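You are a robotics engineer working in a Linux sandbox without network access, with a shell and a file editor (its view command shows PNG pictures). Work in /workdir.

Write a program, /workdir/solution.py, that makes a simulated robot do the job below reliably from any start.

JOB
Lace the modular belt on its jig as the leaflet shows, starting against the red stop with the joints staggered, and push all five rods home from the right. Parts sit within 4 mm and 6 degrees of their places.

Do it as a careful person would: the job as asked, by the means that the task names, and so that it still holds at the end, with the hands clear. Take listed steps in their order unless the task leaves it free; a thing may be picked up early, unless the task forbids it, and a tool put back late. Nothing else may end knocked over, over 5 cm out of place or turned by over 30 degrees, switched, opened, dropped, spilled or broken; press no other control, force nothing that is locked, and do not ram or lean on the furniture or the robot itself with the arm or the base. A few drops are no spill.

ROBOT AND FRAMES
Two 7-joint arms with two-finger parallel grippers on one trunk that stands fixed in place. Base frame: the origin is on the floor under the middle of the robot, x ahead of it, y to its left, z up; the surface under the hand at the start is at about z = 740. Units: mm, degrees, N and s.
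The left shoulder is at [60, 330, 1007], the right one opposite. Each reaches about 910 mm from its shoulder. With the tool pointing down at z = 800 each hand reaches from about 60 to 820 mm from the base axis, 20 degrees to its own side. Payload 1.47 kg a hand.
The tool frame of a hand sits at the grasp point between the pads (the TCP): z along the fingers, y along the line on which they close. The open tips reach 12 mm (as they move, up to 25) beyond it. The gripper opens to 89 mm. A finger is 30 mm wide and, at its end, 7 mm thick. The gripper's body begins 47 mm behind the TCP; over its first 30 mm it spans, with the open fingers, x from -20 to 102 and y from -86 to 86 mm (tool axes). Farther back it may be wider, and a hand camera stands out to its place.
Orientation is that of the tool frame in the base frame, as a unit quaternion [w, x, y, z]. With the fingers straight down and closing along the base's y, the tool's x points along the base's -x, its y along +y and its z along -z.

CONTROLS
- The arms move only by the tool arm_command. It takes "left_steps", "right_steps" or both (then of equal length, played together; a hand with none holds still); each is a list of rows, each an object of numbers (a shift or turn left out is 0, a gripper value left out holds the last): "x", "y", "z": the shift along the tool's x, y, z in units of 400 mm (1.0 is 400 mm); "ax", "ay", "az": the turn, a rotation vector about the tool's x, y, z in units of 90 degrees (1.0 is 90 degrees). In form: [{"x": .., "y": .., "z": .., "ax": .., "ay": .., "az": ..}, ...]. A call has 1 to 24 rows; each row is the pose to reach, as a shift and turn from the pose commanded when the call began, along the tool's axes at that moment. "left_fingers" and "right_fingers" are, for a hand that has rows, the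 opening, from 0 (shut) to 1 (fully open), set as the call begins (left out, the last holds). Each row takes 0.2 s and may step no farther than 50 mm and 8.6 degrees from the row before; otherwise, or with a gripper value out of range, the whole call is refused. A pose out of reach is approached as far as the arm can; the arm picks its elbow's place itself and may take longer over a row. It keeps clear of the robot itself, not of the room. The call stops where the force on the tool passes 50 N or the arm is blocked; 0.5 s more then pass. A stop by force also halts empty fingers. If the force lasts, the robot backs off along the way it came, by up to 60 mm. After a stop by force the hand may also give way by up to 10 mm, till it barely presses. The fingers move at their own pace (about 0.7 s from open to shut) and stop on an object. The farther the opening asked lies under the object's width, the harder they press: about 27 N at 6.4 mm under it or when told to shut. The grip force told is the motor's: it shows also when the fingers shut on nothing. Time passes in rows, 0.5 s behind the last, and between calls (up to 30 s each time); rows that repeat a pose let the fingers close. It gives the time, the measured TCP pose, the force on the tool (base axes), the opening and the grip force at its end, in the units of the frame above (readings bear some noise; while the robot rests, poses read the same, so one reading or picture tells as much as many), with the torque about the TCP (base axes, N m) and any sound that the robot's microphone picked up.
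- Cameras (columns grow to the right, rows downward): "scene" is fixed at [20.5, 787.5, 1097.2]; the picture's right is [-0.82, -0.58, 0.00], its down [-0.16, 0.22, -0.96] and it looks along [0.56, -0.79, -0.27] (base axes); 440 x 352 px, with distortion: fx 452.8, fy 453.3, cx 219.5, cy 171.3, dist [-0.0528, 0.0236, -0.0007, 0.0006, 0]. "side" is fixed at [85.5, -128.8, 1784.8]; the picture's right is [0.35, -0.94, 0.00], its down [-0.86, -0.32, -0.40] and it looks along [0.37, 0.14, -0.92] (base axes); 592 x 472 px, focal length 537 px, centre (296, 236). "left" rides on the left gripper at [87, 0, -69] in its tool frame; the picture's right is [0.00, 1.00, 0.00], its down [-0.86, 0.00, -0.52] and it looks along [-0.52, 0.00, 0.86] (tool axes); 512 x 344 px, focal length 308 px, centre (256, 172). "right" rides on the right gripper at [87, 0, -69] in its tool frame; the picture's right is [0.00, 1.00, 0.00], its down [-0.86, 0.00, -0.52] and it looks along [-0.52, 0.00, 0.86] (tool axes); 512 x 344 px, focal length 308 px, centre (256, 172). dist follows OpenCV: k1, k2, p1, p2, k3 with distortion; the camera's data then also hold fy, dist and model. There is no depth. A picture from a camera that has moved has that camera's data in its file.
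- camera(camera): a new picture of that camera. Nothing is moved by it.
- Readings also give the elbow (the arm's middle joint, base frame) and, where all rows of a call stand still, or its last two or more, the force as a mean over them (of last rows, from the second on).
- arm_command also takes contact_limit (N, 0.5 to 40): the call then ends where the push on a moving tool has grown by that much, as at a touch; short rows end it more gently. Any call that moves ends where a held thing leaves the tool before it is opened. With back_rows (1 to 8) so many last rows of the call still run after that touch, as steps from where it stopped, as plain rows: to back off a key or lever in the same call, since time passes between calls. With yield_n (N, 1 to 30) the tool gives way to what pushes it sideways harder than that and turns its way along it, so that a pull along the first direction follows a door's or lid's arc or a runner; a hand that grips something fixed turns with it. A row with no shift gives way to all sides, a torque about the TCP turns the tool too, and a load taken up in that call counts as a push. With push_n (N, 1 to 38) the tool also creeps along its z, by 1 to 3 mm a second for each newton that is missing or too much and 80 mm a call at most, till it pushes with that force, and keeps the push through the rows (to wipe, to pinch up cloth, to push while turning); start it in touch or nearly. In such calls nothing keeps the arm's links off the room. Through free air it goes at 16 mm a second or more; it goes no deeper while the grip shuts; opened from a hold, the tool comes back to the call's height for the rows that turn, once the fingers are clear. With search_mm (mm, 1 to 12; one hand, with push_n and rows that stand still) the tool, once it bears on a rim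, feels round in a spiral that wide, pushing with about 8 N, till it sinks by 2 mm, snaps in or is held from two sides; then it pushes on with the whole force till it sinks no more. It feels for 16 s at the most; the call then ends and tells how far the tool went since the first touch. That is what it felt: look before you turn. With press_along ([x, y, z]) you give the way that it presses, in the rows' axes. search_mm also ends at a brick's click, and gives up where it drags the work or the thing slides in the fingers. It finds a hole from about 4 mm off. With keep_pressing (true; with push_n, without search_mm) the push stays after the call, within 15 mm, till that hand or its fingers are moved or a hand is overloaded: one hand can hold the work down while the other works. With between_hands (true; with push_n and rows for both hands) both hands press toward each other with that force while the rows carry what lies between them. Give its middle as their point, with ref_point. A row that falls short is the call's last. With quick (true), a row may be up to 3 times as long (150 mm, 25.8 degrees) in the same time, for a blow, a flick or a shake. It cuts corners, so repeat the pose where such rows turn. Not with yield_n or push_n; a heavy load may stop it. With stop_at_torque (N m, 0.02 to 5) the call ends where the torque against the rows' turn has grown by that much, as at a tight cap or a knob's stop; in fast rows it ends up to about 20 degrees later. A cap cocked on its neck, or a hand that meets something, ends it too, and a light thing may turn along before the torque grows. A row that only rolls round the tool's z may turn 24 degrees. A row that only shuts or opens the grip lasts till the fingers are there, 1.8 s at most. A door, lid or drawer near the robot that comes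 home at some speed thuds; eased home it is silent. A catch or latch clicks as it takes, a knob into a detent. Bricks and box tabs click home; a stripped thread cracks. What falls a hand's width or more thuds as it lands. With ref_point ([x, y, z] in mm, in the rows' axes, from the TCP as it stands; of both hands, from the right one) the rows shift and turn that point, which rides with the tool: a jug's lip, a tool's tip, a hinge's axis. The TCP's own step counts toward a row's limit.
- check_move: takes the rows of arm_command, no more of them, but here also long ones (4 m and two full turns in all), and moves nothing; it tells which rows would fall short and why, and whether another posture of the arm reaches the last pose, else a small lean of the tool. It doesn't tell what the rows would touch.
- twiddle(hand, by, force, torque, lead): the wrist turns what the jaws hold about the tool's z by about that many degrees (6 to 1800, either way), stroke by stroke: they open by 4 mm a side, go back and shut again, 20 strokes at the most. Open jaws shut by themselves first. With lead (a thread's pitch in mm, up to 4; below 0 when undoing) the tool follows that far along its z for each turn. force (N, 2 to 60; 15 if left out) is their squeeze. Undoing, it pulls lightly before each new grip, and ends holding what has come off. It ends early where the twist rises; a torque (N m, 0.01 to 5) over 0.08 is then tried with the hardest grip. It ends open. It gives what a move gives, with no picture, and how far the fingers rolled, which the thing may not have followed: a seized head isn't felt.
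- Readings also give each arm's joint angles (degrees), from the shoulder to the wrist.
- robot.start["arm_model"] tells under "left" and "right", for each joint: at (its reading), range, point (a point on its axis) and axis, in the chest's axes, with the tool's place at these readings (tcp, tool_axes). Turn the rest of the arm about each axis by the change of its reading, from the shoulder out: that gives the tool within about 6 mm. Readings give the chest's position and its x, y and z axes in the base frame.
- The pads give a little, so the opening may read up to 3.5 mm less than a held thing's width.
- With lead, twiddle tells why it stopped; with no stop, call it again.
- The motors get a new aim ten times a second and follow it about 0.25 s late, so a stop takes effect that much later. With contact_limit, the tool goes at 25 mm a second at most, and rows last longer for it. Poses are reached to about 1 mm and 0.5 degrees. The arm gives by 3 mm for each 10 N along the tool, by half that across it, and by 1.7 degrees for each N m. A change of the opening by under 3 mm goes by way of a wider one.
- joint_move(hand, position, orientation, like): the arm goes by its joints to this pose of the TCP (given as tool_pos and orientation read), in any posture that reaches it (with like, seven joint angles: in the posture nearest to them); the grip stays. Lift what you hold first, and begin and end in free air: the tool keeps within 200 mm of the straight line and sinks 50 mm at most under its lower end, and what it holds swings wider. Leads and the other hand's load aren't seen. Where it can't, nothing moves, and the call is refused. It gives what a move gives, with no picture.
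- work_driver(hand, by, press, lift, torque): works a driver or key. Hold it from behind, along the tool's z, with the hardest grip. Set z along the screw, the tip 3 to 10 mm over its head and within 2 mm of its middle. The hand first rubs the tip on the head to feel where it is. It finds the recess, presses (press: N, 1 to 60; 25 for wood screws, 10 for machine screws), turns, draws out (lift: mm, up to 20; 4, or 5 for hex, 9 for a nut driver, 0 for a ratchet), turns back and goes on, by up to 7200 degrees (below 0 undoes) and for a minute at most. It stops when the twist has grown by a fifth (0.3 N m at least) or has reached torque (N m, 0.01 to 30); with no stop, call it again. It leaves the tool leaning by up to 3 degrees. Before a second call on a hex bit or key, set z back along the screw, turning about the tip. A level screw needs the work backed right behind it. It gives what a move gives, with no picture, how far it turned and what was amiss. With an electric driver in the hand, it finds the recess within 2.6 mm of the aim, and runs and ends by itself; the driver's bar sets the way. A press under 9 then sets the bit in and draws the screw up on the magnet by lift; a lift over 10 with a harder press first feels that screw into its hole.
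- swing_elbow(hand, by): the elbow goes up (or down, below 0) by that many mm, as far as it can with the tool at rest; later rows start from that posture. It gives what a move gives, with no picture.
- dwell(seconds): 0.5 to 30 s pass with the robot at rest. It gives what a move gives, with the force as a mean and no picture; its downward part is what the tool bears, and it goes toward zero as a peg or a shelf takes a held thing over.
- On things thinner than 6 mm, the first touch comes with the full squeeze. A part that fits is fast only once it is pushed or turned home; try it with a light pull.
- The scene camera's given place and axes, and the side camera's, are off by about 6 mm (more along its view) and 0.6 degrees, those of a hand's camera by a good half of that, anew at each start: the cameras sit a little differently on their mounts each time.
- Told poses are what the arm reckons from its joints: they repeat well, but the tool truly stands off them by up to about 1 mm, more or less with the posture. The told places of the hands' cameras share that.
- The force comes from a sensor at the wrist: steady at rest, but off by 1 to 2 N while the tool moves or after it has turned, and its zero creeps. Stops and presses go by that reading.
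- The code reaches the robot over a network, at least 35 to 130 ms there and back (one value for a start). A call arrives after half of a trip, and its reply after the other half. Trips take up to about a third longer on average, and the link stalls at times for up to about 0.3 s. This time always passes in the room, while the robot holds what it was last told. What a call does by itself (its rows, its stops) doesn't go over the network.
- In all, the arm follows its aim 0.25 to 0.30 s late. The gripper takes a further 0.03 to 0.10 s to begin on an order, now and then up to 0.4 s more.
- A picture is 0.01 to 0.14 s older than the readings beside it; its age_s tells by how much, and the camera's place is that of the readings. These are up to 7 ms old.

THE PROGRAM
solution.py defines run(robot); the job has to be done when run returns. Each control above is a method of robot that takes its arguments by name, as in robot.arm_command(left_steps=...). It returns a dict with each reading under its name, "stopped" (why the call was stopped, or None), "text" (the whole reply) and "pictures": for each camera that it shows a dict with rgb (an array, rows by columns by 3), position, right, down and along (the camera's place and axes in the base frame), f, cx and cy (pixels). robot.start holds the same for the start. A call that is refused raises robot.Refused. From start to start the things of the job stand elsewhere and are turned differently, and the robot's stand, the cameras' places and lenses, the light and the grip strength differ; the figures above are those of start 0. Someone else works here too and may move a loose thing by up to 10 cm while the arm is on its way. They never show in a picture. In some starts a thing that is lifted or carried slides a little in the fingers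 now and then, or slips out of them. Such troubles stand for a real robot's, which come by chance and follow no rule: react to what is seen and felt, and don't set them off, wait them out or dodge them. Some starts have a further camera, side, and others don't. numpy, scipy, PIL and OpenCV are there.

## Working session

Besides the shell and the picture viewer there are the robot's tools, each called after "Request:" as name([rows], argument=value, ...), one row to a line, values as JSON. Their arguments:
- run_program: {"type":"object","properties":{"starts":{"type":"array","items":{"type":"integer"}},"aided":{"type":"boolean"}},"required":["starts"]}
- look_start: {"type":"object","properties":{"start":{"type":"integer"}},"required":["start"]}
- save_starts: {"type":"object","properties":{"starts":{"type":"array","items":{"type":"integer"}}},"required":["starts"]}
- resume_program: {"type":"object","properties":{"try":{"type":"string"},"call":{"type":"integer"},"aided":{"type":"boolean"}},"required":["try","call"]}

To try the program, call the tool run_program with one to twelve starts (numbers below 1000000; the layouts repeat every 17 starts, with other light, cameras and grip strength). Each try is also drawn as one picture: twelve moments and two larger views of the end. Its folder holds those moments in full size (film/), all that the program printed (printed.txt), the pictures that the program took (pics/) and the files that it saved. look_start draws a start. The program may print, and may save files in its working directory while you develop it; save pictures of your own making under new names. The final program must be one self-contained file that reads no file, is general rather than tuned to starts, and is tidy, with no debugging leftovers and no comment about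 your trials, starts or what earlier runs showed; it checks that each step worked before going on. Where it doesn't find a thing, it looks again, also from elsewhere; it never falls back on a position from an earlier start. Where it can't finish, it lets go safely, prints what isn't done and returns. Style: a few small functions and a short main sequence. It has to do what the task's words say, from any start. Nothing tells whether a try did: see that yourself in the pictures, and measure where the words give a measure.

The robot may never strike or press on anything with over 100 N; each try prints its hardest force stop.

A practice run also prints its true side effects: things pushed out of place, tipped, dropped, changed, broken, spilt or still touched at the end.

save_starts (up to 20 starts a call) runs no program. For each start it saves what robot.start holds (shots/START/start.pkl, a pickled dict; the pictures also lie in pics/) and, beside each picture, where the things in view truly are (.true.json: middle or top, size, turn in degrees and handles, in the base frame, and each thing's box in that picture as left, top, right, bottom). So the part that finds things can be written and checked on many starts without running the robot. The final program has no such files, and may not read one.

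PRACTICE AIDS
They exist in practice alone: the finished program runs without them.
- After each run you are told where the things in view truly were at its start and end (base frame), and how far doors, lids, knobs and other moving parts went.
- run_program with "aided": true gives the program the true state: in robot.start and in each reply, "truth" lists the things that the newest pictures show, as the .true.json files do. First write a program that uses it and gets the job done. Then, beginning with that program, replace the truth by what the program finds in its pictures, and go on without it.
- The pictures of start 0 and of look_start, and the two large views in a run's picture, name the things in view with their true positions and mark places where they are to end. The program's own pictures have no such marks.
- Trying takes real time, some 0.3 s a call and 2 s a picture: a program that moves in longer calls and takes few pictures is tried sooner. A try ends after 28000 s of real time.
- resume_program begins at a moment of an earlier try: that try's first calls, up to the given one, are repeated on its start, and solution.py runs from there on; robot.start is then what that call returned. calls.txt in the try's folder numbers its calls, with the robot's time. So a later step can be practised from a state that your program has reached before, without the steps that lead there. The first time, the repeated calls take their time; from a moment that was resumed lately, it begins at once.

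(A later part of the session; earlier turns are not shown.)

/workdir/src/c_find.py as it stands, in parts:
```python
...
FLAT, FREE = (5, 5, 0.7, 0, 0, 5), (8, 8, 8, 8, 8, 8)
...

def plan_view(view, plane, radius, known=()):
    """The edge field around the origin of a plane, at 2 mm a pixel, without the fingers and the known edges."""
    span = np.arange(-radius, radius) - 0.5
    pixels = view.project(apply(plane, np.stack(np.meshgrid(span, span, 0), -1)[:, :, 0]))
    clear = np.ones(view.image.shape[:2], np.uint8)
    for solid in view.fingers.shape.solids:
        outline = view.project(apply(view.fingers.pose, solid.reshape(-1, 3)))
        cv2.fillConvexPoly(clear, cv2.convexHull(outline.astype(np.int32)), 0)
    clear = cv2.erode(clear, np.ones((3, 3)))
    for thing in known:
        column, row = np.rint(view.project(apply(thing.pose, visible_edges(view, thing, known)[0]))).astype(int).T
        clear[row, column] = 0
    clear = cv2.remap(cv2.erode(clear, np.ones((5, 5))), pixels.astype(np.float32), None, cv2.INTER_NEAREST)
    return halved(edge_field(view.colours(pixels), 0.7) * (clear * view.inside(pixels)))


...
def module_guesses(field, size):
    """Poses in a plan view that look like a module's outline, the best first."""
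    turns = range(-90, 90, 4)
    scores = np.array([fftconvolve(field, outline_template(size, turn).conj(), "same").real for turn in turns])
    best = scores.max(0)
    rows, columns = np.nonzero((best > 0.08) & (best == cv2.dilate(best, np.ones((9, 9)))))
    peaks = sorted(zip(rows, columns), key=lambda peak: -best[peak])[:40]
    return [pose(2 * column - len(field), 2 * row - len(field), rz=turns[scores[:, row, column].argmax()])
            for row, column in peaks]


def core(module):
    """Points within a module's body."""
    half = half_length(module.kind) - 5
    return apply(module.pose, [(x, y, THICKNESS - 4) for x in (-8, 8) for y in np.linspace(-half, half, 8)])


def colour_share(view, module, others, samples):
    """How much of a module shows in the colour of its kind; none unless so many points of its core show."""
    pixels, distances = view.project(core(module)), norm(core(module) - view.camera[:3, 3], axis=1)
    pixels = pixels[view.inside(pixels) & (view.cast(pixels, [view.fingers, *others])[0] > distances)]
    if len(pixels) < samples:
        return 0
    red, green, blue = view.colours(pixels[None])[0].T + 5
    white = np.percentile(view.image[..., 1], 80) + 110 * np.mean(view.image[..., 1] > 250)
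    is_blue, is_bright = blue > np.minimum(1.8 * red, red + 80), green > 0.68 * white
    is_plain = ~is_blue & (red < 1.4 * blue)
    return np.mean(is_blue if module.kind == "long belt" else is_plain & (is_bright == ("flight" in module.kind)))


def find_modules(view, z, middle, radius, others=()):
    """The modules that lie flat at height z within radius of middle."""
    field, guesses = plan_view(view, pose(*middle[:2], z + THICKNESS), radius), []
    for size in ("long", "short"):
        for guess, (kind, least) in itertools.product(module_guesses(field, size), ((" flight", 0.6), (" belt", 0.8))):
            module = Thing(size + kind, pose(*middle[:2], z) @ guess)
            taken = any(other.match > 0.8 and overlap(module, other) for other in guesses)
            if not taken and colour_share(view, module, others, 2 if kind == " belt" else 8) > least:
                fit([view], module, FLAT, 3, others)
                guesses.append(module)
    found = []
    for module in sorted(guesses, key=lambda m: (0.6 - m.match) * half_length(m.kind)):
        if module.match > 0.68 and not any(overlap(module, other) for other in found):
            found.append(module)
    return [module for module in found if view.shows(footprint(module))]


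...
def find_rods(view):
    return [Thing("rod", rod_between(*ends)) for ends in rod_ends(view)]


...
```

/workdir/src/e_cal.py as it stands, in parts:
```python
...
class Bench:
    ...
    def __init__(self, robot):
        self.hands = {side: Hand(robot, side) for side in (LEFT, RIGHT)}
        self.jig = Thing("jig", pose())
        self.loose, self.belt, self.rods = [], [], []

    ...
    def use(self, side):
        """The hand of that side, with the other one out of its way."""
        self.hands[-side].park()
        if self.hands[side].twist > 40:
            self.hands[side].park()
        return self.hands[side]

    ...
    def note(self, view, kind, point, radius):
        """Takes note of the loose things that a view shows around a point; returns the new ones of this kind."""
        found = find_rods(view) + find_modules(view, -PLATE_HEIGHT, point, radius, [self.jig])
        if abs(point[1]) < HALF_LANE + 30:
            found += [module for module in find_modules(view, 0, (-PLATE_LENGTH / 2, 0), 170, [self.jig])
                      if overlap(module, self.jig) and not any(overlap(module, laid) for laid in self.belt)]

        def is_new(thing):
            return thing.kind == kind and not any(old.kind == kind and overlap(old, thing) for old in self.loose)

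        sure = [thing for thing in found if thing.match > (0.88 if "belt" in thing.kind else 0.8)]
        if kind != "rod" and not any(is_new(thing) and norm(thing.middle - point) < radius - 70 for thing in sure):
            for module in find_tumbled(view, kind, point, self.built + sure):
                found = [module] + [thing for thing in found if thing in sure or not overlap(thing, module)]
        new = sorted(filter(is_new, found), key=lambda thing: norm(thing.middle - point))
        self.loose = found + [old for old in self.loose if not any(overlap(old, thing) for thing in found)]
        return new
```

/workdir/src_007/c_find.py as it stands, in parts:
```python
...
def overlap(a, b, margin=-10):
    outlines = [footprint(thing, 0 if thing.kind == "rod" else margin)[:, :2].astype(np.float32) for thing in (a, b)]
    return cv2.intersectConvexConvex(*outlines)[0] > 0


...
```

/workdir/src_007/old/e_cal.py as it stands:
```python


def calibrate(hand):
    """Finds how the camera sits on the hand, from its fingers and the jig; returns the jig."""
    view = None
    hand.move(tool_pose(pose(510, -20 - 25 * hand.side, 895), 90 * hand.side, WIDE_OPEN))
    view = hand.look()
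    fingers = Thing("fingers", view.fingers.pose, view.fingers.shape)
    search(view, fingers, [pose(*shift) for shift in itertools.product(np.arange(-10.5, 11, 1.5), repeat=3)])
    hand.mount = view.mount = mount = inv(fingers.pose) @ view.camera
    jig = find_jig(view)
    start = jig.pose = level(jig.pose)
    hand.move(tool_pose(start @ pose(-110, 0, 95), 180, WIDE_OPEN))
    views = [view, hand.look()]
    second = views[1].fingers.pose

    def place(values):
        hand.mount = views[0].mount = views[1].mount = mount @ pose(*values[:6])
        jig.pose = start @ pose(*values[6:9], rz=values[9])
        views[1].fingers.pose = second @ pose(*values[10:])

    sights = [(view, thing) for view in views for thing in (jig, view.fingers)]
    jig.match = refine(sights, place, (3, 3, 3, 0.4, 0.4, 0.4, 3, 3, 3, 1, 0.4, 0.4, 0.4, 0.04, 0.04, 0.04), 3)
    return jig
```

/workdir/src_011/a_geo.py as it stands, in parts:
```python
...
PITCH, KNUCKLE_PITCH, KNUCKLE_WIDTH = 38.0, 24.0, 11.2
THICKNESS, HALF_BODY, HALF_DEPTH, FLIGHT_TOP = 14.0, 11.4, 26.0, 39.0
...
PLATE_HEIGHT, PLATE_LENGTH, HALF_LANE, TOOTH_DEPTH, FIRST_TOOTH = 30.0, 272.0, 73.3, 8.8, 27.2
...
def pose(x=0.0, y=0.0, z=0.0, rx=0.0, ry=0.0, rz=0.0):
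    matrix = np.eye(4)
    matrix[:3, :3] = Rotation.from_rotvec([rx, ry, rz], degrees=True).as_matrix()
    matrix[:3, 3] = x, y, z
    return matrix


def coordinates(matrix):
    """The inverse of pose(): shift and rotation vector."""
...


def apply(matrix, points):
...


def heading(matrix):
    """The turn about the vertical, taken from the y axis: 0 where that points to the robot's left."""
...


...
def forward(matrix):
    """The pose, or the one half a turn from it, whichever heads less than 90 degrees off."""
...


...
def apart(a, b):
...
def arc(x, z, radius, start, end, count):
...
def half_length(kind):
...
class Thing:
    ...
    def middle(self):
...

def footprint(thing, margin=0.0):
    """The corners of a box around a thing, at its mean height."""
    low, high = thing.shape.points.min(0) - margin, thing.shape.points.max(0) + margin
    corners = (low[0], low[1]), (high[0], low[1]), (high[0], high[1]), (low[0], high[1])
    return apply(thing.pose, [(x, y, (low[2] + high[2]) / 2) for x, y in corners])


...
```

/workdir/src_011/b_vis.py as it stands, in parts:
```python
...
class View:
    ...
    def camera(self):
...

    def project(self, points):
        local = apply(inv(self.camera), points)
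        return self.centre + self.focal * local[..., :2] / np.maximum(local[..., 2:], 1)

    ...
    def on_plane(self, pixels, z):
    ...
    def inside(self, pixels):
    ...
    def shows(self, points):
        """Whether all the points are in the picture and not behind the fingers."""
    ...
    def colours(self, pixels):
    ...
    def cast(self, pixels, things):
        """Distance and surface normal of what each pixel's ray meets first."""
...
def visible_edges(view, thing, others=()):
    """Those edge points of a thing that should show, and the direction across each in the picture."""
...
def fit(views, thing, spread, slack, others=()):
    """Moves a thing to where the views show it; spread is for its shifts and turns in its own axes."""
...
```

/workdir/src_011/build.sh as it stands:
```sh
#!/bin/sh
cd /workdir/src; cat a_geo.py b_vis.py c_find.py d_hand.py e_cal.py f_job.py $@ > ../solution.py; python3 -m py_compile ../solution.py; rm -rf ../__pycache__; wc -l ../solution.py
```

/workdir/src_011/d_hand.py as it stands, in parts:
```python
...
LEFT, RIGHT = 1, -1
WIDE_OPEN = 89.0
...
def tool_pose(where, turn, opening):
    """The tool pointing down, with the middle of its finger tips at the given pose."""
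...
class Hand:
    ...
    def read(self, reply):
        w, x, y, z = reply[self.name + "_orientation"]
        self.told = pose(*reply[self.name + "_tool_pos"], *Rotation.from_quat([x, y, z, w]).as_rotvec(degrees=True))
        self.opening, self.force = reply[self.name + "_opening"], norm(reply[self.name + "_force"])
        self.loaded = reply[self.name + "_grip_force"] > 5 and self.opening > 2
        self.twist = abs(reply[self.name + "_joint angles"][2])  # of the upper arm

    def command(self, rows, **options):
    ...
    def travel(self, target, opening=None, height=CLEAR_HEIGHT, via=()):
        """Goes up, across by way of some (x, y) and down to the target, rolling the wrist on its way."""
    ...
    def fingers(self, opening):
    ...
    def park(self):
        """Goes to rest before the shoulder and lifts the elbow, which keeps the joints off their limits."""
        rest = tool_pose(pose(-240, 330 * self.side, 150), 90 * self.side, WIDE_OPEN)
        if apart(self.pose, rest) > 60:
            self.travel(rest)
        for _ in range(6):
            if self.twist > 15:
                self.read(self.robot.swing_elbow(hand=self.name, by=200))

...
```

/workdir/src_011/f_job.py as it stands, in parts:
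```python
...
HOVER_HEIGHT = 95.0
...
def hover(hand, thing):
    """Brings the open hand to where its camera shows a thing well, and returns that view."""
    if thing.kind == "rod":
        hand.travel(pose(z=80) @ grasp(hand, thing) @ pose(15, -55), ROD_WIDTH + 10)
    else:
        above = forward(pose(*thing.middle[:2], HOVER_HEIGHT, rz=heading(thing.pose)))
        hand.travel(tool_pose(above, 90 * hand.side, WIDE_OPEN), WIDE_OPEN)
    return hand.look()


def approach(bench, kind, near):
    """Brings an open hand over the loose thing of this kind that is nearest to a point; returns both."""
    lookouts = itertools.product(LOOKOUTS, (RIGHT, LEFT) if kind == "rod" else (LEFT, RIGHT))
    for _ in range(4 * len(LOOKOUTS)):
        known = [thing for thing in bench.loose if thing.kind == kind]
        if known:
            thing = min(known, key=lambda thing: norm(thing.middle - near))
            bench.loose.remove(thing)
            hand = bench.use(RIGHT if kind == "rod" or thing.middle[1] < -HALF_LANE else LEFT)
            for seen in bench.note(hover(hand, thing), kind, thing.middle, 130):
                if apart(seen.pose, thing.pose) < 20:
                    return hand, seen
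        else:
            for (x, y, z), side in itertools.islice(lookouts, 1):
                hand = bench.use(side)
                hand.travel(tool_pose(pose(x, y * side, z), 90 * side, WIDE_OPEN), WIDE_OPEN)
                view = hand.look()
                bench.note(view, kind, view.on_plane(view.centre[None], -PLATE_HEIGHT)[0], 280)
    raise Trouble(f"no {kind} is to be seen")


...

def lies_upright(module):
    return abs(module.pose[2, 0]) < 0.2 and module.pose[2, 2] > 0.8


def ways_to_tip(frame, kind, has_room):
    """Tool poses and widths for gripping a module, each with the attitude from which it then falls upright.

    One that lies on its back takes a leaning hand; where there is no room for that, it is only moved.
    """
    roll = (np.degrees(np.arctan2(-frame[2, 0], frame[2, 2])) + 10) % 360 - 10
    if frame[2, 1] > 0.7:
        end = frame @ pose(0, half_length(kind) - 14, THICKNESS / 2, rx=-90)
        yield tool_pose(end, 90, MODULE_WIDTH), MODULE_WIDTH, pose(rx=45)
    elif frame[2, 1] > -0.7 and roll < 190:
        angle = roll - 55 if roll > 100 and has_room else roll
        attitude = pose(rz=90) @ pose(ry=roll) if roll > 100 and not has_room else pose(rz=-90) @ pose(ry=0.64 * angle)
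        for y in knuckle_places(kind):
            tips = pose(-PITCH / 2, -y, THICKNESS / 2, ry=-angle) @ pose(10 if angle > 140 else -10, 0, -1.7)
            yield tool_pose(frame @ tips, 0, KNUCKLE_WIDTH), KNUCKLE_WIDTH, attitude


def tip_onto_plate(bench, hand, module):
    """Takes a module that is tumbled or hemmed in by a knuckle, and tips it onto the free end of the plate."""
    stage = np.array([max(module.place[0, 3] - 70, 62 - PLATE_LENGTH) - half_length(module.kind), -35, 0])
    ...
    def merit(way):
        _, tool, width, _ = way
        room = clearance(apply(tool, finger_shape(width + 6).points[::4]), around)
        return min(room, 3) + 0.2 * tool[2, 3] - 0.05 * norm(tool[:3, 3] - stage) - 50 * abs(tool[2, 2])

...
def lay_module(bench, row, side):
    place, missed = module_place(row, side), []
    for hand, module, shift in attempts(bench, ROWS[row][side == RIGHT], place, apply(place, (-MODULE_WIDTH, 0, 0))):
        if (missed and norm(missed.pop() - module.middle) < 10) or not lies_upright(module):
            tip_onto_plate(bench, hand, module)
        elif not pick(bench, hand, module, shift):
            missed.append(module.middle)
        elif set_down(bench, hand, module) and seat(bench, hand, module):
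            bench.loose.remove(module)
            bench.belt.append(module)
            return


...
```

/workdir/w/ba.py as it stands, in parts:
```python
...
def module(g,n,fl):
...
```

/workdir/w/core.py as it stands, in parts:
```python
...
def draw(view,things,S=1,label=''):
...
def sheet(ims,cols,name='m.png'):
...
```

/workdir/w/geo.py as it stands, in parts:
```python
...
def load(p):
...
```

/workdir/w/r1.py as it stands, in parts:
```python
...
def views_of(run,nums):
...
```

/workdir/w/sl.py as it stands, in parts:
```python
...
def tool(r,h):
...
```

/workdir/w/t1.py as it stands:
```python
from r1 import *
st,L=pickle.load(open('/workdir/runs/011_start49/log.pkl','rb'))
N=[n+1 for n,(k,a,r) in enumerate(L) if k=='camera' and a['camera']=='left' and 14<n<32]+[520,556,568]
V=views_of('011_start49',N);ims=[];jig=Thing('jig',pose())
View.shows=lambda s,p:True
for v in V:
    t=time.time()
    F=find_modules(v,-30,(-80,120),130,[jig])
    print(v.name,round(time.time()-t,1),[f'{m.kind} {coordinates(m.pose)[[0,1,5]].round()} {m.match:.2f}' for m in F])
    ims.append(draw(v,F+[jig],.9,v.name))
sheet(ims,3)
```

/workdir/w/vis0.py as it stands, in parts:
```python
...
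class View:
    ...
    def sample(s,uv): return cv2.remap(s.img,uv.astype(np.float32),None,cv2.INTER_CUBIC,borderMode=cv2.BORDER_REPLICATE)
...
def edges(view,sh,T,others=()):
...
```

View /workdir/w/m.png

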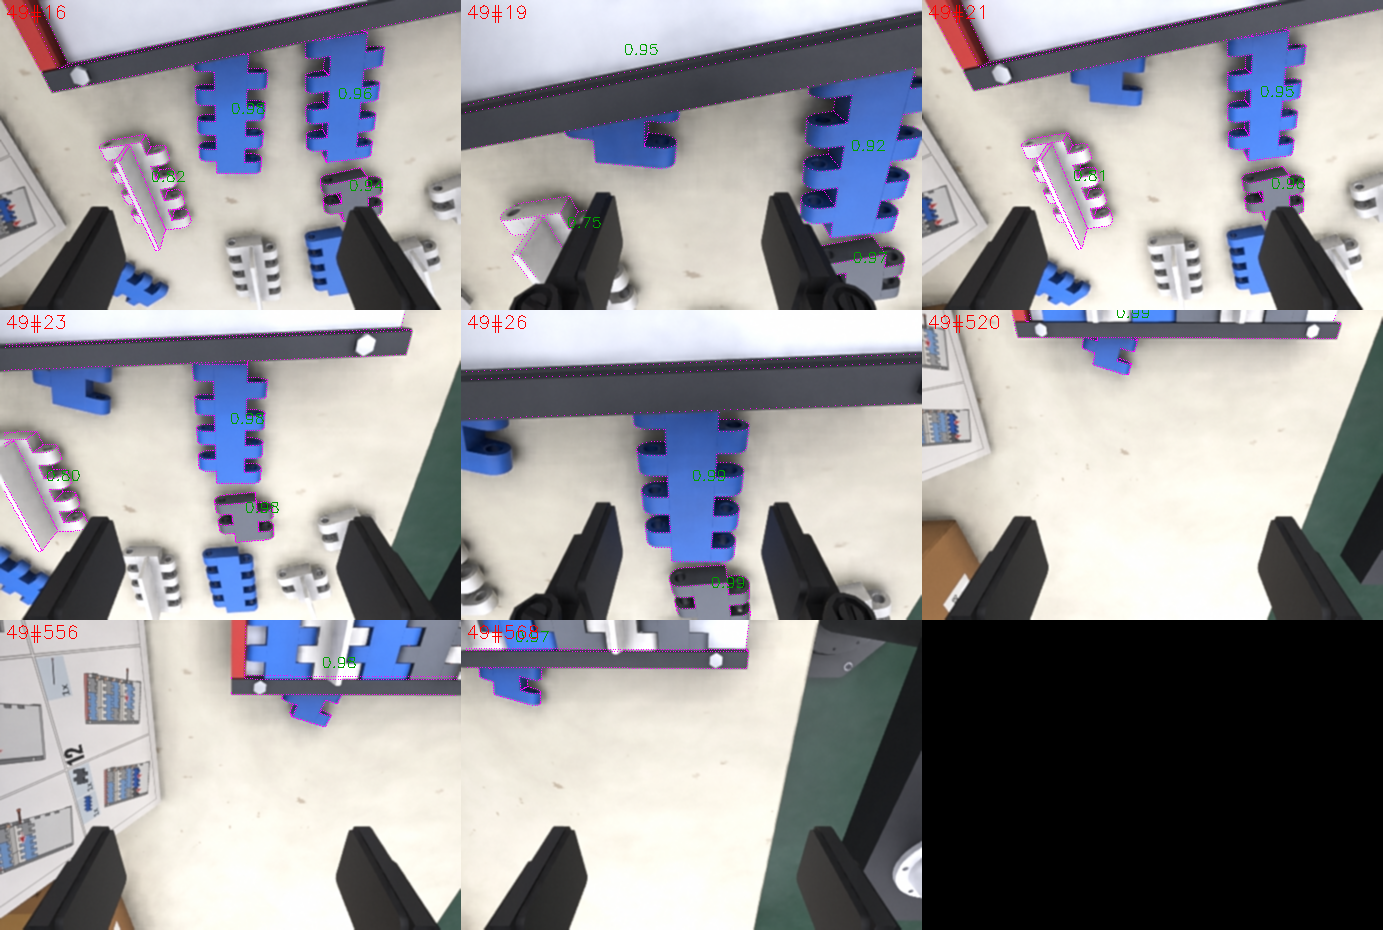

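```bash
cd /workdir/w; cat > ed.py <<'E'
def sub(f,a,b):
    f='/workdir/src/'+f;s=open(f).read(); assert s.count(a)==1,(f,a,s.count(a)); open(f,'w').write(s.replace(a,b))
E
python3 - <<'E'
from ed import sub
sub('c_find.py','''def plan_view(view, plane, radius, known=()):
    """The edge field around the origin of a plane, at 2 mm a pixel, without the fingers and the known edges."""''','''def plan_view(view, plane, radius, known=(), covers=()):
    """The edge field around a plane's origin, at 2 mm a pixel; zero on fingers, covers and known things' edges."""''')
sub('c_find.py','''    for solid in view.fingers.shape.solids:
        outline = view.project(apply(view.fingers.pose, solid.reshape(-1, 3)))
        cv2.fillConvexPoly(clear, cv2.convexHull(outline.astype(np.int32)), 0)
''','''    for thing in (view.fingers, *covers):
        for solid in thing.shape.solids:
            outline = view.project(apply(thing.pose, solid.reshape(-1, 3)))
            cv2.fillConvexPoly(clear, cv2.convexHull(outline.astype(np.int32)), 0)
''')
sub('c_find.py','''    scores = np.array([fftconvolve(field, outline_template(size, turn).conj(), "same").real for turn in turns])
''','''    scores = np.array([fftconvolve(field, template.conj(), "same").real /
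                       fftconvolve(field != 0, abs(template), "same").clip(0.2, 1) ** 0.7
                       for template in (outline_template(size, turn) for turn in turns)])
''')
sub('c_find.py','''z + THICKNESS), radius), []''','''z + THICKNESS), radius, covers=others * (z < 0)), []''')
E
cat > mk.py <<'E'
from r1 import *
import random
random.seed(1);V=[]
for d in sorted(glob.glob('/workdir/runs/011_*')):
    N=[int(m) for m in re.findall(r'#(\d+) (?:approach|seek_fallen) camera',open(d+'/trace.txt').read())]
    for v in views_of(d.split('/')[-1],N[:8]+random.sample(N[8:],12)):
        v.image=v.image.astype(np.float16);V.append(v)
pickle.dump(V,open('allv.pkl','wb'));print(len(V))
E
python3 mk.py
cat > t2.py <<'E'
import sys
from core import *
if sys.argv[1]=='old': exec(open('/workdir/src_011/c_find.py').read())
V=pickle.load(open('allv.pkl','rb'));jig=Thing('jig',pose());R={};t0=time.time()
for v in V:
    v.image=v.image.astype(np.float32);p=v.on_plane(v.centre[None],-30)[0]
    F=find_modules(v,-30,p,280 if v.fingers.pose[2,3]>130 else 130,[jig])
    if sys.argv[1]=='old': F=[m for m in F if not overlap(m,jig,-16)]
    R[v.name]=[(m.kind,tuple((m.pose[:2,3]).round().tolist()),round(float(m.match),2),any(t['name'].startswith(m.kind) and norm((t['where']-m.middle)[:2])<6 for t in v.truth)) for m in F]
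pickle.dump(R,open(f't2_{sys.argv[1]}.pkl','wb'))
print(sys.argv[1],'good',sum(x[3] for r in R.values() for x in r),'bad',[(k,x[:3]) for k,r in R.items() for x in r if not x[3]],time.time()-t0)
E
export OMP_NUM_THREADS=1 OPENBLAS_NUM_THREADS=1; python3 t1.py; python3 t2.py old & python3 t2.py new; wait
```

```text
200
49#16 1.3 ['long belt [-90. 137. -11.] 0.98', 'long belt [-173.  140.   -2.] 0.96', 'long flight [ -6. 188.  -1.] 0.82', 'short belt [-183.  233.    4.] 0.94']
49#19 0.7 ['long belt [-73.  72. -17.] 0.95', 'long belt [-173.  140.   -2.] 0.92']
49#21 1.2 ['long belt [-173.  140.   -2.] 0.95', 'long flight [ -6. 188.  -1.] 0.81', 'short belt [-183.  232.    4.] 0.96']
49#23 1.0 ['long belt [-173.  140.   -2.] 0.98', 'long flight [ -6. 188.  -0.] 0.80', 'short belt [-184.  233.    5.] 0.98']
49#26 1.1 ['long belt [-173.  140.   -2.] 0.99', 'short belt [-183.  233.    5.] 0.99']
49#520 0.4 ['long belt [-73.  72. -17.] 0.99']
49#556 0.4 ['long belt [-73.  72. -17.] 0.98']
49#568 0.3 ['long belt [-73.  72. -17.] 0.97']
old good 334 bad [('11#16', ('long belt', (-176.0, 307.0), 0.71)), ('11#250', ('short flight', (-93.0, 332.0), 0.89)), ('40#34', ('short flight', (-95.0, 286.0), 0.87)), ('40#45', ('short flight', (-95.0, 286.0), 0.89)), ('41#38', ('short flight', (-87.0, 281.0), 0.81)), ('41#316', ('short flight', (-244.0, -365.0), 0.83)), ('41#199', ('short flight', (-88.0, 281.0), 0.92)), ('42#35', ('long belt', (-168.0, 283.0), 0.72)), ('42#65', ('long belt', (-167.0, 283.0), 0.69)), ('42#85', ('long belt', (-167.0, 283.0), 0.68)), ('43#35', ('short flight', (-96.0, 307.0), 0.77)), ('43#55', ('short flight', (-96.0, 307.0), 0.8)), ('43#104', ('long belt', (-172.0, 130.0), 0.85)), ('46#17', ('short flight', (-77.0, 312.0), 0.86)), ('46#422', ('short flight', (-77.0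, 312.0), 0.82)), ('48#60', ('long belt', (-165.0, 160.0), 0.7)), ('48#140', ('long belt', (1.0, 246.0), 0.69)), ('48#328', ('long belt', (-186.0, 313.0), 0.69)), ('48#512', ('long belt', (-185.0, 313.0), 0.69)), ('49#16', ('short flight', (-83.0, 297.0), 0.9)), ('49#21', ('short flight', (-83.0, 297.0), 0.93)), ('49#23', ('long belt', (-166.0, 302.0), 0.69)), ('49#35', ('short flight', (-6.0, 165.0), 0.86))] 238.5892095565796
new good 336 bad [('11#16', ('long belt', (-176.0, 307.0), 0.71)), ('11#250', ('short flight', (-93.0, 332.0), 0.89)), ('40#34', ('short flight', (-95.0, 286.0), 0.87)), ('40#45', ('short flight', (-95.0, 286.0), 0.89)), ('41#38', ('short flight', (-87.0, 281.0), 0.81)), ('41#316', ('short flight', (-244.0, -365.0), 0.83)), ('41#199', ('short flight', (-88.0, 281.0), 0.92)), ('42#35', ('long belt', (-168.0, 283.0), 0.72)), ('42#65', ('long belt', (-167.0, 283.0), 0.69)), ('42#85', ('long belt', (-167.0, 283.0), 0.68)), ('43#35', ('short flight', (-96.0, 307.0), 0.77)), ('43#55', ('short flight', (-96.0, 307.0), 0.8)), ('43#104', ('long belt', (-172.0, 130.0), 0.85)), ('46#17', ('short flight', (-77.0, 312.0), 0.86)), ('46#422', ('short flight', (-77.0, 312.0), 0.82)), ('46#163', ('long belt', (-154.0, 148.0), 0.77)), ('47#47', ('long belt', (-68.0, 67.0), 0.86)), ('47#95', ('short belt', (-242.0, 81.0), 0.71)), ('48#140', ('long belt', (1.0, 246.0), 0.69)), ('48#328', ('long belt', (-186.0, 313.0), 0.69)), ('48#512', ('long belt', (-185.0, 313.0), 0.69)), ('49#16', ('short flight', (-83.0, 297.0), 0.9)), ('49#21', ('short flight', (-83.0, 297.0), 0.93)), ('49#23', ('long belt', (-166.0, 302.0), 0.69)), ('49#35', ('short flight', (-6.0, 165.0), 0.86)), ('49#99', ('short belt', (-192.0, 89.0), 0.68))] 275.2900638580322
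```

```bash
cd /workdir/w; cat > t3.py <<'E'
from r1 import *
jig=Thing('jig',pose())
for v in views_of('011_start49',[21,23]):
    m=Thing('long belt',pose(-73,72,-30,rz=-17))
    print(colour_share(v,m,[jig],2),fit([v],m,FLAT,3,[jig]),coordinates(m.pose))
    f=plan_view(v,pose(-80,120,-16),130,covers=[jig])
    print([(i,(coordinates(pose(-80,120,-30)@g)[[0,1,5]]).round().tolist(),round(colour_share(v,Thing('long belt',pose(-80,120,-30)@g),[jig],2),2)) for i,g in enumerate(module_guesses(f,'long')) if norm(g[:2,3]-(7,-48))<30])
    px=v.project(core(m));d=norm(core(m)-v.camera[:3,3],axis=1);ok=v.cast(px,[jig])[0]>d
    print(v.colours(px[ok][None])[0].round())
v=views_of('011_start41',[316])[0]
m=Thing('short belt',pose(-244,-365,-30,rz=30))
print(v.colours(v.project(core(m))[None])[0].round()[::3],np.percentile(v.image[...,1],80),np.mean(v.image[...,1]>250))
sheet([draw(v,[],1.2,v.name)],1)
E
python3 t3.py
```

```text
0.8 1.0 [-72.32  71.98 -30.19   0.     0.   -17.04]
[(1, [-74.0, 72.0, -18.0], np.float64(0.8)), (19, [-66.0, 94.0, -18.0], np.float64(0.5)), (26, [-48.0, 74.0, 70.0], np.float64(0.5))]
[[ 75.  88. 126.]
 [ 69. 107. 193.]
 [ 72. 116. 210.]
 [ 68. 105. 190.]
 [ 72. 115. 207.]]
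0.8 0.957983193277311 [-72.33  72.26 -30.3    0.     0.   -16.97]
[(2, [-74.0, 72.0, -18.0], np.float64(0.8)), (32, [-66.0, 96.0, -14.0], np.float64(0.44))]
[[ 74.  92. 137.]
 [ 69. 107. 192.]
 [ 70. 115. 209.]
 [ 64. 101. 184.]
 [ 67. 111. 203.]]
[[212. 220. 238.]
 [211. 220. 236.]
 [ 61.  62.  65.]
 [ 97.  96.  93.]
 [208. 218. 235.]
 [207. 216. 234.]] 254.6279 0.45985306140988375
```

View /workdir/w/m.png

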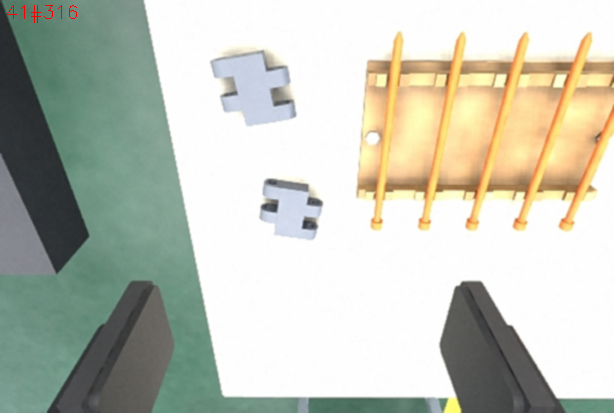

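```bash
cd /workdir/w; cat > t4.py <<'E'
from r1 import *
def finger(v):
    o=v.fingers.shape.solids[1].mean((0,1))
    p=[(x,s*o[1],z) for s in(1,-1) for x in(-8,0,8) for z in (o[2]-10,o[2],o[2]+10)]
    px=v.project(apply(v.fingers.pose,p));px=px[v.inside(px)]
    return np.mean(v.colours(px[None])[0][:,1])
for d in sorted(glob.glob('/workdir/runs/011_*')+glob.glob('/workdir/runs/009_*')+glob.glob('/workdir/runs/008_*')):
    s=d[-7:]
    for h in('left','right'):
        N=[int(m) for m in re.findall(r'#(\d+) approach camera '+h,open(d+'/trace.txt').read())][:8]
        if not N: continue
        V=views_of(d.split('/')[-1],N);R=[];B=[];F=[]
        for v in V:
            f=finger(v);R.append((f,np.percentile(v.image[...,1],80)))
            for t in v.truth:
                if t['name'].startswith(('short belt','long fl','short fl')) and t['tilt']<3:
                    k=t['name'][:-7];m=Thing(k,pose(*t['where'],rz=t['yaw']+90)@pose(z=-7 if 'belt' in k else -19.5))
                    if v.shows(footprint(m)): (B if 'belt' in k else F).append(np.percentile(v.colours(v.project(core(m))[None])[0][:,1],80 if 'belt' in k else 40)/f)
        R=np.array(R);q=R[:,1]/R[:,0]
        s+=f' | {h[0]} f{R[:,0].min():.0f}-{R[:,0].max():.0f} w{R[:,1].min():.0f}-{R[:,1].max():.0f} q{q.min():.1f}-{q.max():.1f} belt<{max(B,default=0):.1f} fl>{min(F,default=0):.1f}'
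    print(s)
E
python3 t4.py
```

```text
start17 | l f30-37 w113-125 q3.3-3.9 belt<2.2 fl>2.7 | r f51-62 w179-213 q3.2-3.7 belt<2.1 fl>0.0
start18 | l f77-96 w187-204 q2.0-2.5 belt<1.1 fl>1.6
start19 | l f53-61 w185-207 q3.3-3.9 belt<2.0 fl>2.9 | r f53-67 w200-211 q3.1-3.8 belt<2.2 fl>0.0
start20 | l f56-64 w195-230 q3.3-3.8 belt<1.7 fl>2.7 | r f50-63 w188-214 q3.1-4.0 belt<2.1 fl>0.0
start21 | l f50-62 w179-217 q3.3-4.3 belt<2.2 fl>2.7 | r f55-70 w184-215 q2.8-3.8 belt<2.3 fl>0.0
start22 | l f45-60 w171-217 q3.6-4.1 belt<2.0 fl>2.7 | r f46-60 w192-239 q3.5-4.5 belt<2.6 fl>0.0
start24 | l f52-58 w190-230 q3.4-4.2 belt<2.2 fl>2.6 | r f52-76 w188-234 q3.1-4.0 belt<2.2 fl>0.0
start26 | l f44-59 w170-193 q3.1-3.9 belt<2.0 fl>2.6
start27 | l f43-48 w166-195 q3.5-4.2 belt<2.0 fl>3.1
start29 | l f42-59 w160-194 q3.2-4.6 belt<2.3 fl>2.8 | r f48-69 w211-245 q3.4-4.4 belt<2.6 fl>0.0
start32 | l f56-63 w207-253 q3.4-4.1 belt<2.4 fl>2.8 | r f52-75 w214-243 q3.2-4.1 belt<2.3 fl>0.0
start33 | l f52-63 w188-216 q3.0-4.2 belt<2.1 fl>2.3 | r f47-69 w184-212 q3.1-4.0 belt<2.3 fl>0.0
start34 | l f49-56 w207-229 q3.7-4.2 belt<2.3 fl>2.6 | r f53-62 w239-244 q4.0-4.5 belt<2.5 fl>0.0
start35 | l f43-62 w200-224 q3.4-4.8 belt<2.5 fl>2.7 | r f47-60 w203-240 q4.0-4.3 belt<2.6 fl>0.0
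start36 | l f45-60 w214-234 q3.7-5.2 belt<2.5 fl>2.8 | r f46-46 w193-193 q4.1-4.1 belt<2.2 fl>0.0
start37 | l f53-68 w209-231 q3.4-4.2 belt<2.3 fl>2.7
start38 | l f48-71 w221-252 q3.4-4.9 belt<2.3 fl>2.8 | r f45-49 w196-219 q4.4-4.5 belt<2.6 fl>0.0
start39 | l f50-60 w208-239 q3.7-4.5 belt<2.3 fl>2.7 | r f40-46 w169-173 q3.7-4.3 belt<2.2 fl>0.0
start11 | l f38-54 w179-198 q3.5-4.8 belt<2.5 fl>2.7 | r f53-68 w180-208 q3.0-3.6 belt<2.0 fl>0.0
start40 | l f43-54 w191-219 q4.0-4.9 belt<2.5 fl>3.1 | r f55-72 w227-255 q3.5-4.5 belt<2.7 fl>0.0
start41 | l f41-58 w190-219 q3.7-4.9 belt<2.6 fl>2.5 | r f90-100 w255-255 q2.5-2.8 belt<2.5 fl>2.6
start42 | l f48-62 w183-225 q3.5-4.2 belt<2.2 fl>2.8 | r f43-62 w188-217 q3.3-4.8 belt<2.7 fl>0.0
start43 | l f56-75 w226-254 q3.4-4.5 belt<2.3 fl>2.4 | r f45-61 w183-213 q3.2-4.4 belt<2.5 fl>0.0
start44 | l f48-64 w201-214 q3.3-4.3 belt<2.2 fl>2.7 | r f42-65 w195-217 q3.3-4.7 belt<2.6 fl>0.0
start46 | l f50-62 w225-254 q4.0-5.0 belt<2.7 fl>3.3 | r f48-77 w214-254 q3.0-4.9 belt<2.9 fl>0.0
start47 | l f42-57 w192-209 q3.6-4.6 belt<2.5 fl>2.8 | r f39-63 w186-225 q3.3-5.2 belt<2.7 fl>0.0
start48 | l f40-61 w193-227 q3.6-5.1 belt<2.6 fl>2.5 | r f45-69 w196-218 q3.2-4.4 belt<2.5 fl>0.0
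start49 | l f53-71 w210-250 q3.5-4.2 belt<2.3 fl>3.0 | r f54-80 w212-240 q3.0-4.2 belt<2.5 fl>0.0
```

```bash
cd /workdir/w; python3 - <<'E'
from ed import sub
sub('b_vis.py','''    def project(self, points):''','''    @functools.cached_property
    def white(self):
        """How bright white things show; where they are overexposed, the dark finger pads tell."""
        pads = apply(self.fingers.pose, [solid.mean((0, 1)) for solid in self.fingers.shape.solids[1::4]])
        bright, dark = np.percentile(self.image[..., 1], 80), self.colours(self.project(pads)[None])[..., 1].mean()
        return bright if bright < 250 else np.clip(3.6 * dark, bright, 355)

    def project(self, points):''')
sub('c_find.py','''    white = np.percentile(view.image[..., 1], 80) + 110 * np.mean(view.image[..., 1] > 250)
    is_blue, is_bright = blue > np.minimum(1.8 * red, red + 80), green > 0.68 * white
    is_plain = ~is_blue & (red < 1.4 * blue)
    return np.mean(is_blue if module.kind == "long belt" else is_plain & (is_bright == ("flight" in module.kind)))
''','''    is_blue, is_bright = blue > np.minimum(1.8 * red, red + 80), green > 0.68 * view.white
    is_plain = ~is_blue & (red < 1.4 * blue)
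    is_right = is_blue if module.kind == "long belt" else is_plain & (is_bright == ("flight" in module.kind))
    return (is_right.sum() + 0.5) / len(pixels)
''')
sub('e_cal.py','''        found = find_rods(view) + find_modules(view, -PLATE_HEIGHT, point, radius, [self.jig])
''','''        found = find_rods(view)
        found += [module for module in find_modules(view, -PLATE_HEIGHT, point, radius, [self.jig])
                  if module.match > 0.87 or not overlap(module, self.jig, -8)]
''')
E
cat > t5.py <<'E'
# hide modules more and more under a painted, shifted jig
from r1 import *
V=[v for v in pickle.load(open('allv.pkl','rb')) if v.fingers.pose[2,3]<130 and 120<v.fingers.pose[1,3]<165][::2][:10]
ims=[]
for v in V:
    im0=v.image.astype(np.float32);v.image=im0;jig=Thing('jig',pose())
    F=[m for m in find_modules(v,-30,v.fingers.pose[:3,3],130,[jig]) if 'belt' in m.kind and norm((m.pose-v.fingers.pose)[:2,3])<20]
    if not F: continue
    m=F[0];s=f'{v.name} {m.kind} h{heading(m.pose):.0f}'
    end=m.pose[1,3]+half_length(m.kind)*np.cos(np.radians(heading(m.pose)))
    for stub in (40,30,22,16,12):
        jig=Thing('jig',pose(x=-40,y=end-stub-85.3));im=im0.copy()
        for so in jig.shape.solids: cv2.fillConvexPoly(im,cv2.convexHull(v.project(apply(jig.pose,so.reshape(-1,3))).astype(np.int32)),(60,60,66))
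        v.image=cv2.GaussianBlur(im,(0,0),.5)
        G=[g for g in find_modules(v,-30,v.fingers.pose[:3,3],130,[jig]) if overlap(g,m)]
        s+=f' | {stub}: '+' '.join(f'{g.kind[0]} {g.match:.2f} d{apart(g.pose,m.pose):.0f}' for g in G)
    print(s)
v=views_of('011_start41',[316])[0];jig=Thing('jig',pose())
print([(m.kind,m.match) for m in find_modules(v,-30,v.fingers.pose[:3,3],130,[jig])])
v=views_of('011_start47',[47])[0];F=find_modules(v,-30,v.fingers.pose[:3,3],130,[jig]);sheet([draw(v,F+[jig],1.2,v.name)],1)
E
python3 t1.py | cut -c1-120; python3 t5.py
```

```text
49#16 1.3 ['long belt [-90. 137. -11.] 0.98', 'long belt [-173.  140.   -2.] 0.96', 'long flight [ -6. 188.  -1.] 0.82',
49#19 0.9 ['long belt [-73.  72. -17.] 0.95', 'long belt [-173.  140.   -2.] 0.92']
49#21 1.9 ['long belt [-72.  72. -17.] 1.00', 'long belt [-173.  140.   -2.] 0.95', 'long flight [ -6. 188.  -1.] 0.81',
49#23 1.1 ['long belt [-173.  140.   -2.] 0.98', 'long belt [-72.  72. -17.] 0.97', 'long flight [ -6. 188.  -0.] 0.80',
49#26 1.1 ['long belt [-173.  140.   -2.] 0.99', 'short belt [-183.  233.    5.] 0.99']
49#520 0.4 ['long belt [-73.  72. -17.] 0.99']
49#556 0.5 ['long belt [-73.  72. -17.] 0.98']
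49#568 0.6 ['long belt [-73.  72. -17.] 0.97']
11#16 long belt h-7 | 40: l 1.00 d0 | 30: l 1.00 d1 | 22:  | 16:  | 12: 
11#71 short belt h25 | 40: s 1.00 d0 | 30: s 1.00 d0 | 22:  | 16:  | 12: 
40#34 long belt h6 | 40: l 1.00 d0 | 30: l 0.96 d0 | 22:  | 16:  | 12: 
40#102 short belt h8 | 40: s 0.99 d0 | 30: s 1.00 d0 | 22:  | 16:  | 12: 
40#121 short belt h3 | 40: s 1.00 d0 | 30: s 1.00 d0 | 22:  | 16:  | 12: 
41#88 short belt h14 | 40: s 1.00 d0 | 30: s 1.00 d0 | 22:  | 16:  | 12: 
42#65 short belt h-13 | 40: s 1.00 d0 | 30: s 0.99 d0 | 22:  | 16:  | 12: 
43#35 long belt h16 | 40: l 0.99 d0 | 30: l 1.00 d0 | 22:  | 16:  | 12: 
43#84 short belt h2 | 40: s 0.97 d0 | 30: s 1.00 d0 | 22:  | 16:  | 12: 
[('short belt', np.float64(0.9955156950672646)), ('short belt', np.float64(0.8821428571428571))]
```

View /workdir/w/m.png

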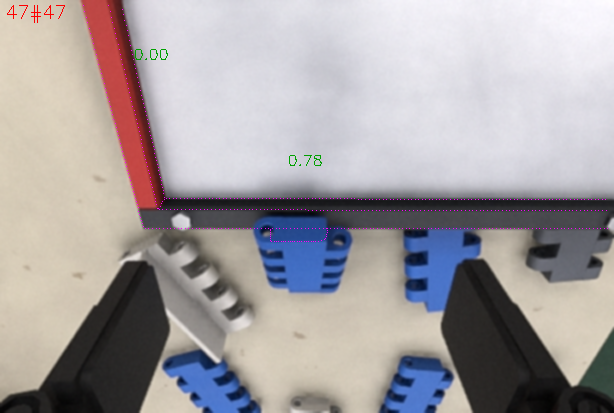

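```bash
cd /workdir/w; sed -i 's/module.match > 0.87 or not/module.match > 0.9 or not/' ../src/e_cal.py; cat > t6.py <<'E'
from r1 import *
V=[v for v in pickle.load(open('allv.pkl','rb')) if v.name in('11#16','40#102','43#35')]
for v in V:
    im0=v.image.astype(np.float32);v.image=im0;jig=Thing('jig',pose())
    m=[m for m in find_modules(v,-30,v.fingers.pose[:3,3],130,[jig]) if 'belt' in m.kind and norm((m.pose-v.fingers.pose)[:2,3])<20][0]
    end=m.pose[1,3]+half_length(m.kind)*np.cos(np.radians(heading(m.pose)))
    for stub in (30,22,16):
        jig=Thing('jig',pose(x=-40,y=end-stub-85.3));im=im0.copy()
        for so in jig.shape.solids: cv2.fillConvexPoly(im,cv2.convexHull(v.project(apply(jig.pose,so.reshape(-1,3))).astype(np.int32)),(60,60,66))
        v.image=cv2.GaussianBlur(im,(0,0),.5);P=pose(*m.pose[:2,3],-30)
        f=plan_view(v,pose(z=14)@P,130,covers=[jig])
        print(v.name,stub,round(heading(m.pose)),colour_share(v,m,[jig],2),len(visible_edges(v,m,[jig])[0]),[(i,coordinates(g)[[0,1,5]].round().tolist(),round(float(colour_share(v,Thing(m.kind,P@g),[jig],2)),2)) for i,g in enumerate(module_guesses(f,m.kind.split()[0])) if norm(g[:2,3])<50][:4])
E
python3 t6.py
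```

```text
11#16 30 -7 1.25 49 [(2, [2.0, 0.0, -6.0], 1.25), (14, [14.0, 20.0, 82.0], 0.0), (23, [-10.0, 22.0, 86.0], 0.0), (25, [-34.0, 26.0, 82.0], 0.0)]
11#16 22 -7 0 26 [(22, [2.0, 0.0, -6.0], 0.0)]
11#16 16 -7 0 0 []
40#102 30 8 1.1 63 [(1, [0.0, 0.0, 6.0], 1.12), (5, [-36.0, -18.0, -90.0], 0.12), (36, [-36.0, 18.0, -90.0], 0.16), (37, [-2.0, 24.0, 6.0], 0.46)]
40#102 22 8 0 31 [(3, [0.0, 0.0, 10.0], 0.0), (5, [-36.0, -8.0, -90.0], 0.12), (34, [-36.0, 18.0, -90.0], 0.06), (37, [14.0, 24.0, 6.0], 0.25)]
40#102 16 8 0 5 [(4, [-36.0, -2.0, -90.0], 0.12), (6, [-36.0, -32.0, -90.0], 0.12)]
43#35 30 16 1.25 47 [(2, [2.0, 0.0, 18.0], 1.25), (16, [32.0, 6.0, -90.0], 0.25), (22, [32.0, -18.0, -90.0], 0.25), (24, [44.0, 8.0, -90.0], 0.12)]
43#35 22 16 0 20 [(17, [32.0, 6.0, -90.0], 0.25), (19, [32.0, -18.0, -90.0], 0.25), (22, [44.0, 8.0, -90.0], 0.12)]
43#35 16 16 0 0 [(17, [32.0, 6.0, -90.0], 0.25), (19, [32.0, -18.0, -90.0], 0.25)]
```

```bash
cd /workdir/w; python3 - <<'E'
from ed import sub
sub('e_cal.py','''        found = find_rods(view)
        found += [module for module in find_modules(view, -PLATE_HEIGHT, point, radius, [self.jig])
                  if module.match > 0.9 or not overlap(module, self.jig, -8)]
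''','''        found = find_rods(view) + find_modules(view, -PLATE_HEIGHT, point, radius)
''')
sub('e_cal.py','''170, [self.jig])
''','''170)
''')
sub('e_cal.py','''        sure = [thing for thing in found if thing.match > (0.88 if "belt" in thing.kind else 0.8)]
''','''        sure = list(filter(is_sure, found))
''')
sub('e_cal.py','''        self.jig = Thing("jig", pose())
''','')
sub('a_geo.py','''def footprint(thing, margin=0.0):''','''JIG = Thing("jig", pose())


def footprint(thing, margin=0.0):''')
sub('c_find.py','''def find_modules(view, z, middle, radius, others=()):''','''def is_sure(module):
    return module.match > (0.88 if "belt" in module.kind else 0.8)


def lies_under_jig(module, margin=-5):
    return core(module)[:, 2].max() < -8 and overlap(module, JIG, margin)


def find_modules(view, z, middle, radius):''')
sub('c_find.py','covers=others * (z < 0))','covers=[JIG] if z < 0 else [])')
sub('c_find.py','''        for guess, (kind, least) in itertools.product(module_guesses(field, size), ((" flight", 0.6), (" belt", 0.8))):
''','''        kinds = (size + " flight", 8, 0.6), (size + " belt", 2, 0.8)
        for guess, (kind, samples, least) in itertools.product(module_guesses(field, size), kinds):
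''')
sub('c_find.py','Thing(size + kind, pose','Thing(kind, pose')
sub('c_find.py','''colour_share(view, module, others, 2 if kind == " belt" else 8) > least:
                fit([view], module, FLAT, 3, others)''','''colour_share(view, module, [JIG], samples) > least:
                fit([view], module, FLAT, 3, [JIG])''')
sub('c_find.py','''    return [module for module in found if view.shows(footprint(module))]''','''    return [each for each in found if (is_sure(each) if lies_under_jig(each) else view.shows(footprint(each)))]''')
import re
for f in('e_cal.py','f_job.py'):
    p='/workdir/src/'+f;s=open(p).read();open(p,'w').write(re.sub(r'(self|bench)\.jig\b','JIG',s))
sub('f_job.py','''        above = forward(pose(*thing.middle[:2], HOVER_HEIGHT, rz=heading(thing.pose)))
''','''        x, y, _ = thing.middle
        if lies_under_jig(thing) and -PLATE_LENGTH < x < 0:
            y = np.sign(y) * (HALF_LANE + 67)
        above = forward(pose(x, y, HOVER_HEIGHT, rz=heading(thing.pose)))
''')
sub('f_job.py','''            hand = bench.use(RIGHT if kind == "rod" or thing.middle[1] < -HALF_LANE else LEFT)
''','''            _, y, z = thing.middle
            hand = bench.use(RIGHT if kind == "rod" or y < (-HALF_LANE if z > 0 else 0) else LEFT)
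''')
sub('f_job.py','''        return overlap(moved, JIG, 2.5), crowded, norm(shift[:3, 3])

    if core(module)[:, 2].max() < -8 and overlap(module, JIG, 2.5):
        shifts = [pose(*spot, 1) for radius in range(3, 46, 3) for spot in arc(0, 0, radius, 0, 330, 12)]
''','''        return overlap(moved, JIG, 2.5), norm(shift[:3, 3]) + 30 * crowded

    if lies_under_jig(module, 2.5):
        shifts = [pose(*spot, 1) for radius in range(3, 110, 3) for spot in arc(0, 0, radius, 0, 330, 12)]
''')
sub('f_job.py','''            yield tool_pose(frame @ tips, 0, KNUCKLE_WIDTH), KNUCKLE_WIDTH, attitude
''','''            yield tool_pose(frame @ tips, 0, KNUCKLE_WIDTH), KNUCKLE_WIDTH, attitude
    if frame[2, 2] > 0.95 and lies_under_jig(Thing(kind, frame)):
        corner = frame @ pose((HALF_BODY - HALF_DEPTH) / 2, half_length(kind) + 7, 2)
        yield tool_pose(corner, 90, HALF_BODY + HALF_DEPTH), HALF_BODY + HALF_DEPTH, pose(rz=90)
''')
sub('f_job.py','''        return min(room, 3) + 0.2 * tool[2, 3]''','''        return 3 * min(room, 2) + 0.2 * tool[2, 3]''')
sub('f_job.py','''def lies_upright(module):
    return abs(module.pose[2, 0]) < 0.2 and module.pose[2, 2] > 0.8
''','''def lies_well(module):
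    return abs(module.pose[2, 0]) < 0.2 and module.pose[2, 2] > 0.8 and not lies_under_jig(module)
''')
sub('f_job.py','not lies_upright(module)','not lies_well(module)')
sub('d_hand.py','''        self.twist = abs(reply[self.name + "_joint angles"][2])  # of the upper arm
''','''        _, self.lean, self.twist, *_ = reply[self.name + "_joint angles"]  # of the upper arm
''')
sub('d_hand.py','''        """Goes to rest before the shoulder and lifts the elbow, which keeps the joints off their limits."""
        rest = tool_pose(pose(-240, 330 * self.side, 150), 90 * self.side, WIDE_OPEN)
        if apart(self.pose, rest) > 60:
            self.travel(rest)
        for _ in range(6):
            if self.twist > 15:
''','''        """Goes to rest on its own side; lifting the elbow there untwists the arm and keeps it off its limits."""
        reaches_out = self.lean > 0 and abs(self.twist) > 40
        rest = tool_pose(pose(30 if reaches_out else -240, 400 * self.side, 150), 90 * self.side, WIDE_OPEN)
        if apart(self.pose, rest) > 60:
            self.travel(rest)
        for _ in range(5):
            if abs(self.twist) > 25:
''')
sub('e_cal.py','if self.hands[side].twist > 40:','if abs(self.hands[side].twist) > 40:')
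E
python3 - <<'E'
from r1 import *
tr=open('/workdir/runs/011_start40/trace.txt').read()
N=[int(m) for m in re.findall(r'#(\d+) (?:approach|seek_fallen) camera right',tr)]
print(N)
N=[n for n in N if n>690][:15]
V=views_of('011_start40',N)
for t in V[0].truth:
    if 'rod' in t['name']: print(t['where'],t['yaw'],t['tilt'])
ims=[]
for v in V:
    F=find_rods(v);print(v.name,coordinates(v.fingers.pose)[:3].round(),round(heading(v.fingers.pose)),[coordinates(r.pose).round() for r in F]);ims.append(draw(v,F,.7,v.name))
sheet(ims,4)
E
```

```text
[274, 276, 288, 290, 364, 375, 383, 412, 436, 490, 502, 504, 590, 613, 625, 633, 712, 720, 732, 750, 758, 776, 794, 802, 814, 832, 842]
[-158.66   -3.89    6.62] 180.0 90
[-126.89 -223.93  -15.38] -41.0 80
[-46.66  -4.01   6.62] -180.0 90
[-83.66  -3.97   6.62] -180.0 90
40#712 [-110. -139.  213.] -90 [array([-127., -290.,  -13.,    0.,    0.,   -0.])]
40#720 [-181. -237.   88.] -91 []
40#732 [-109. -290.  213.] -90 []
40#750 [-149.   25.  142.] -90 [array([-126., -278.,  -13.,    0.,    0.,    1.])]
40#758 [-182. -197.   86.] -89 []
40#776 [  10. -110.  173.] -90 []
40#794 [-230. -130.  173.] -90 [array([-123., -288.,  -13.,    0.,    0.,    4.])]
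40#802 [-184. -209.   86.] -86 []
40#814 [ -20. -290.  173.] -90 []
40#832 [-230. -290.  173.] -90 []
40#842 [-110. -420.  213.] -90 []
```

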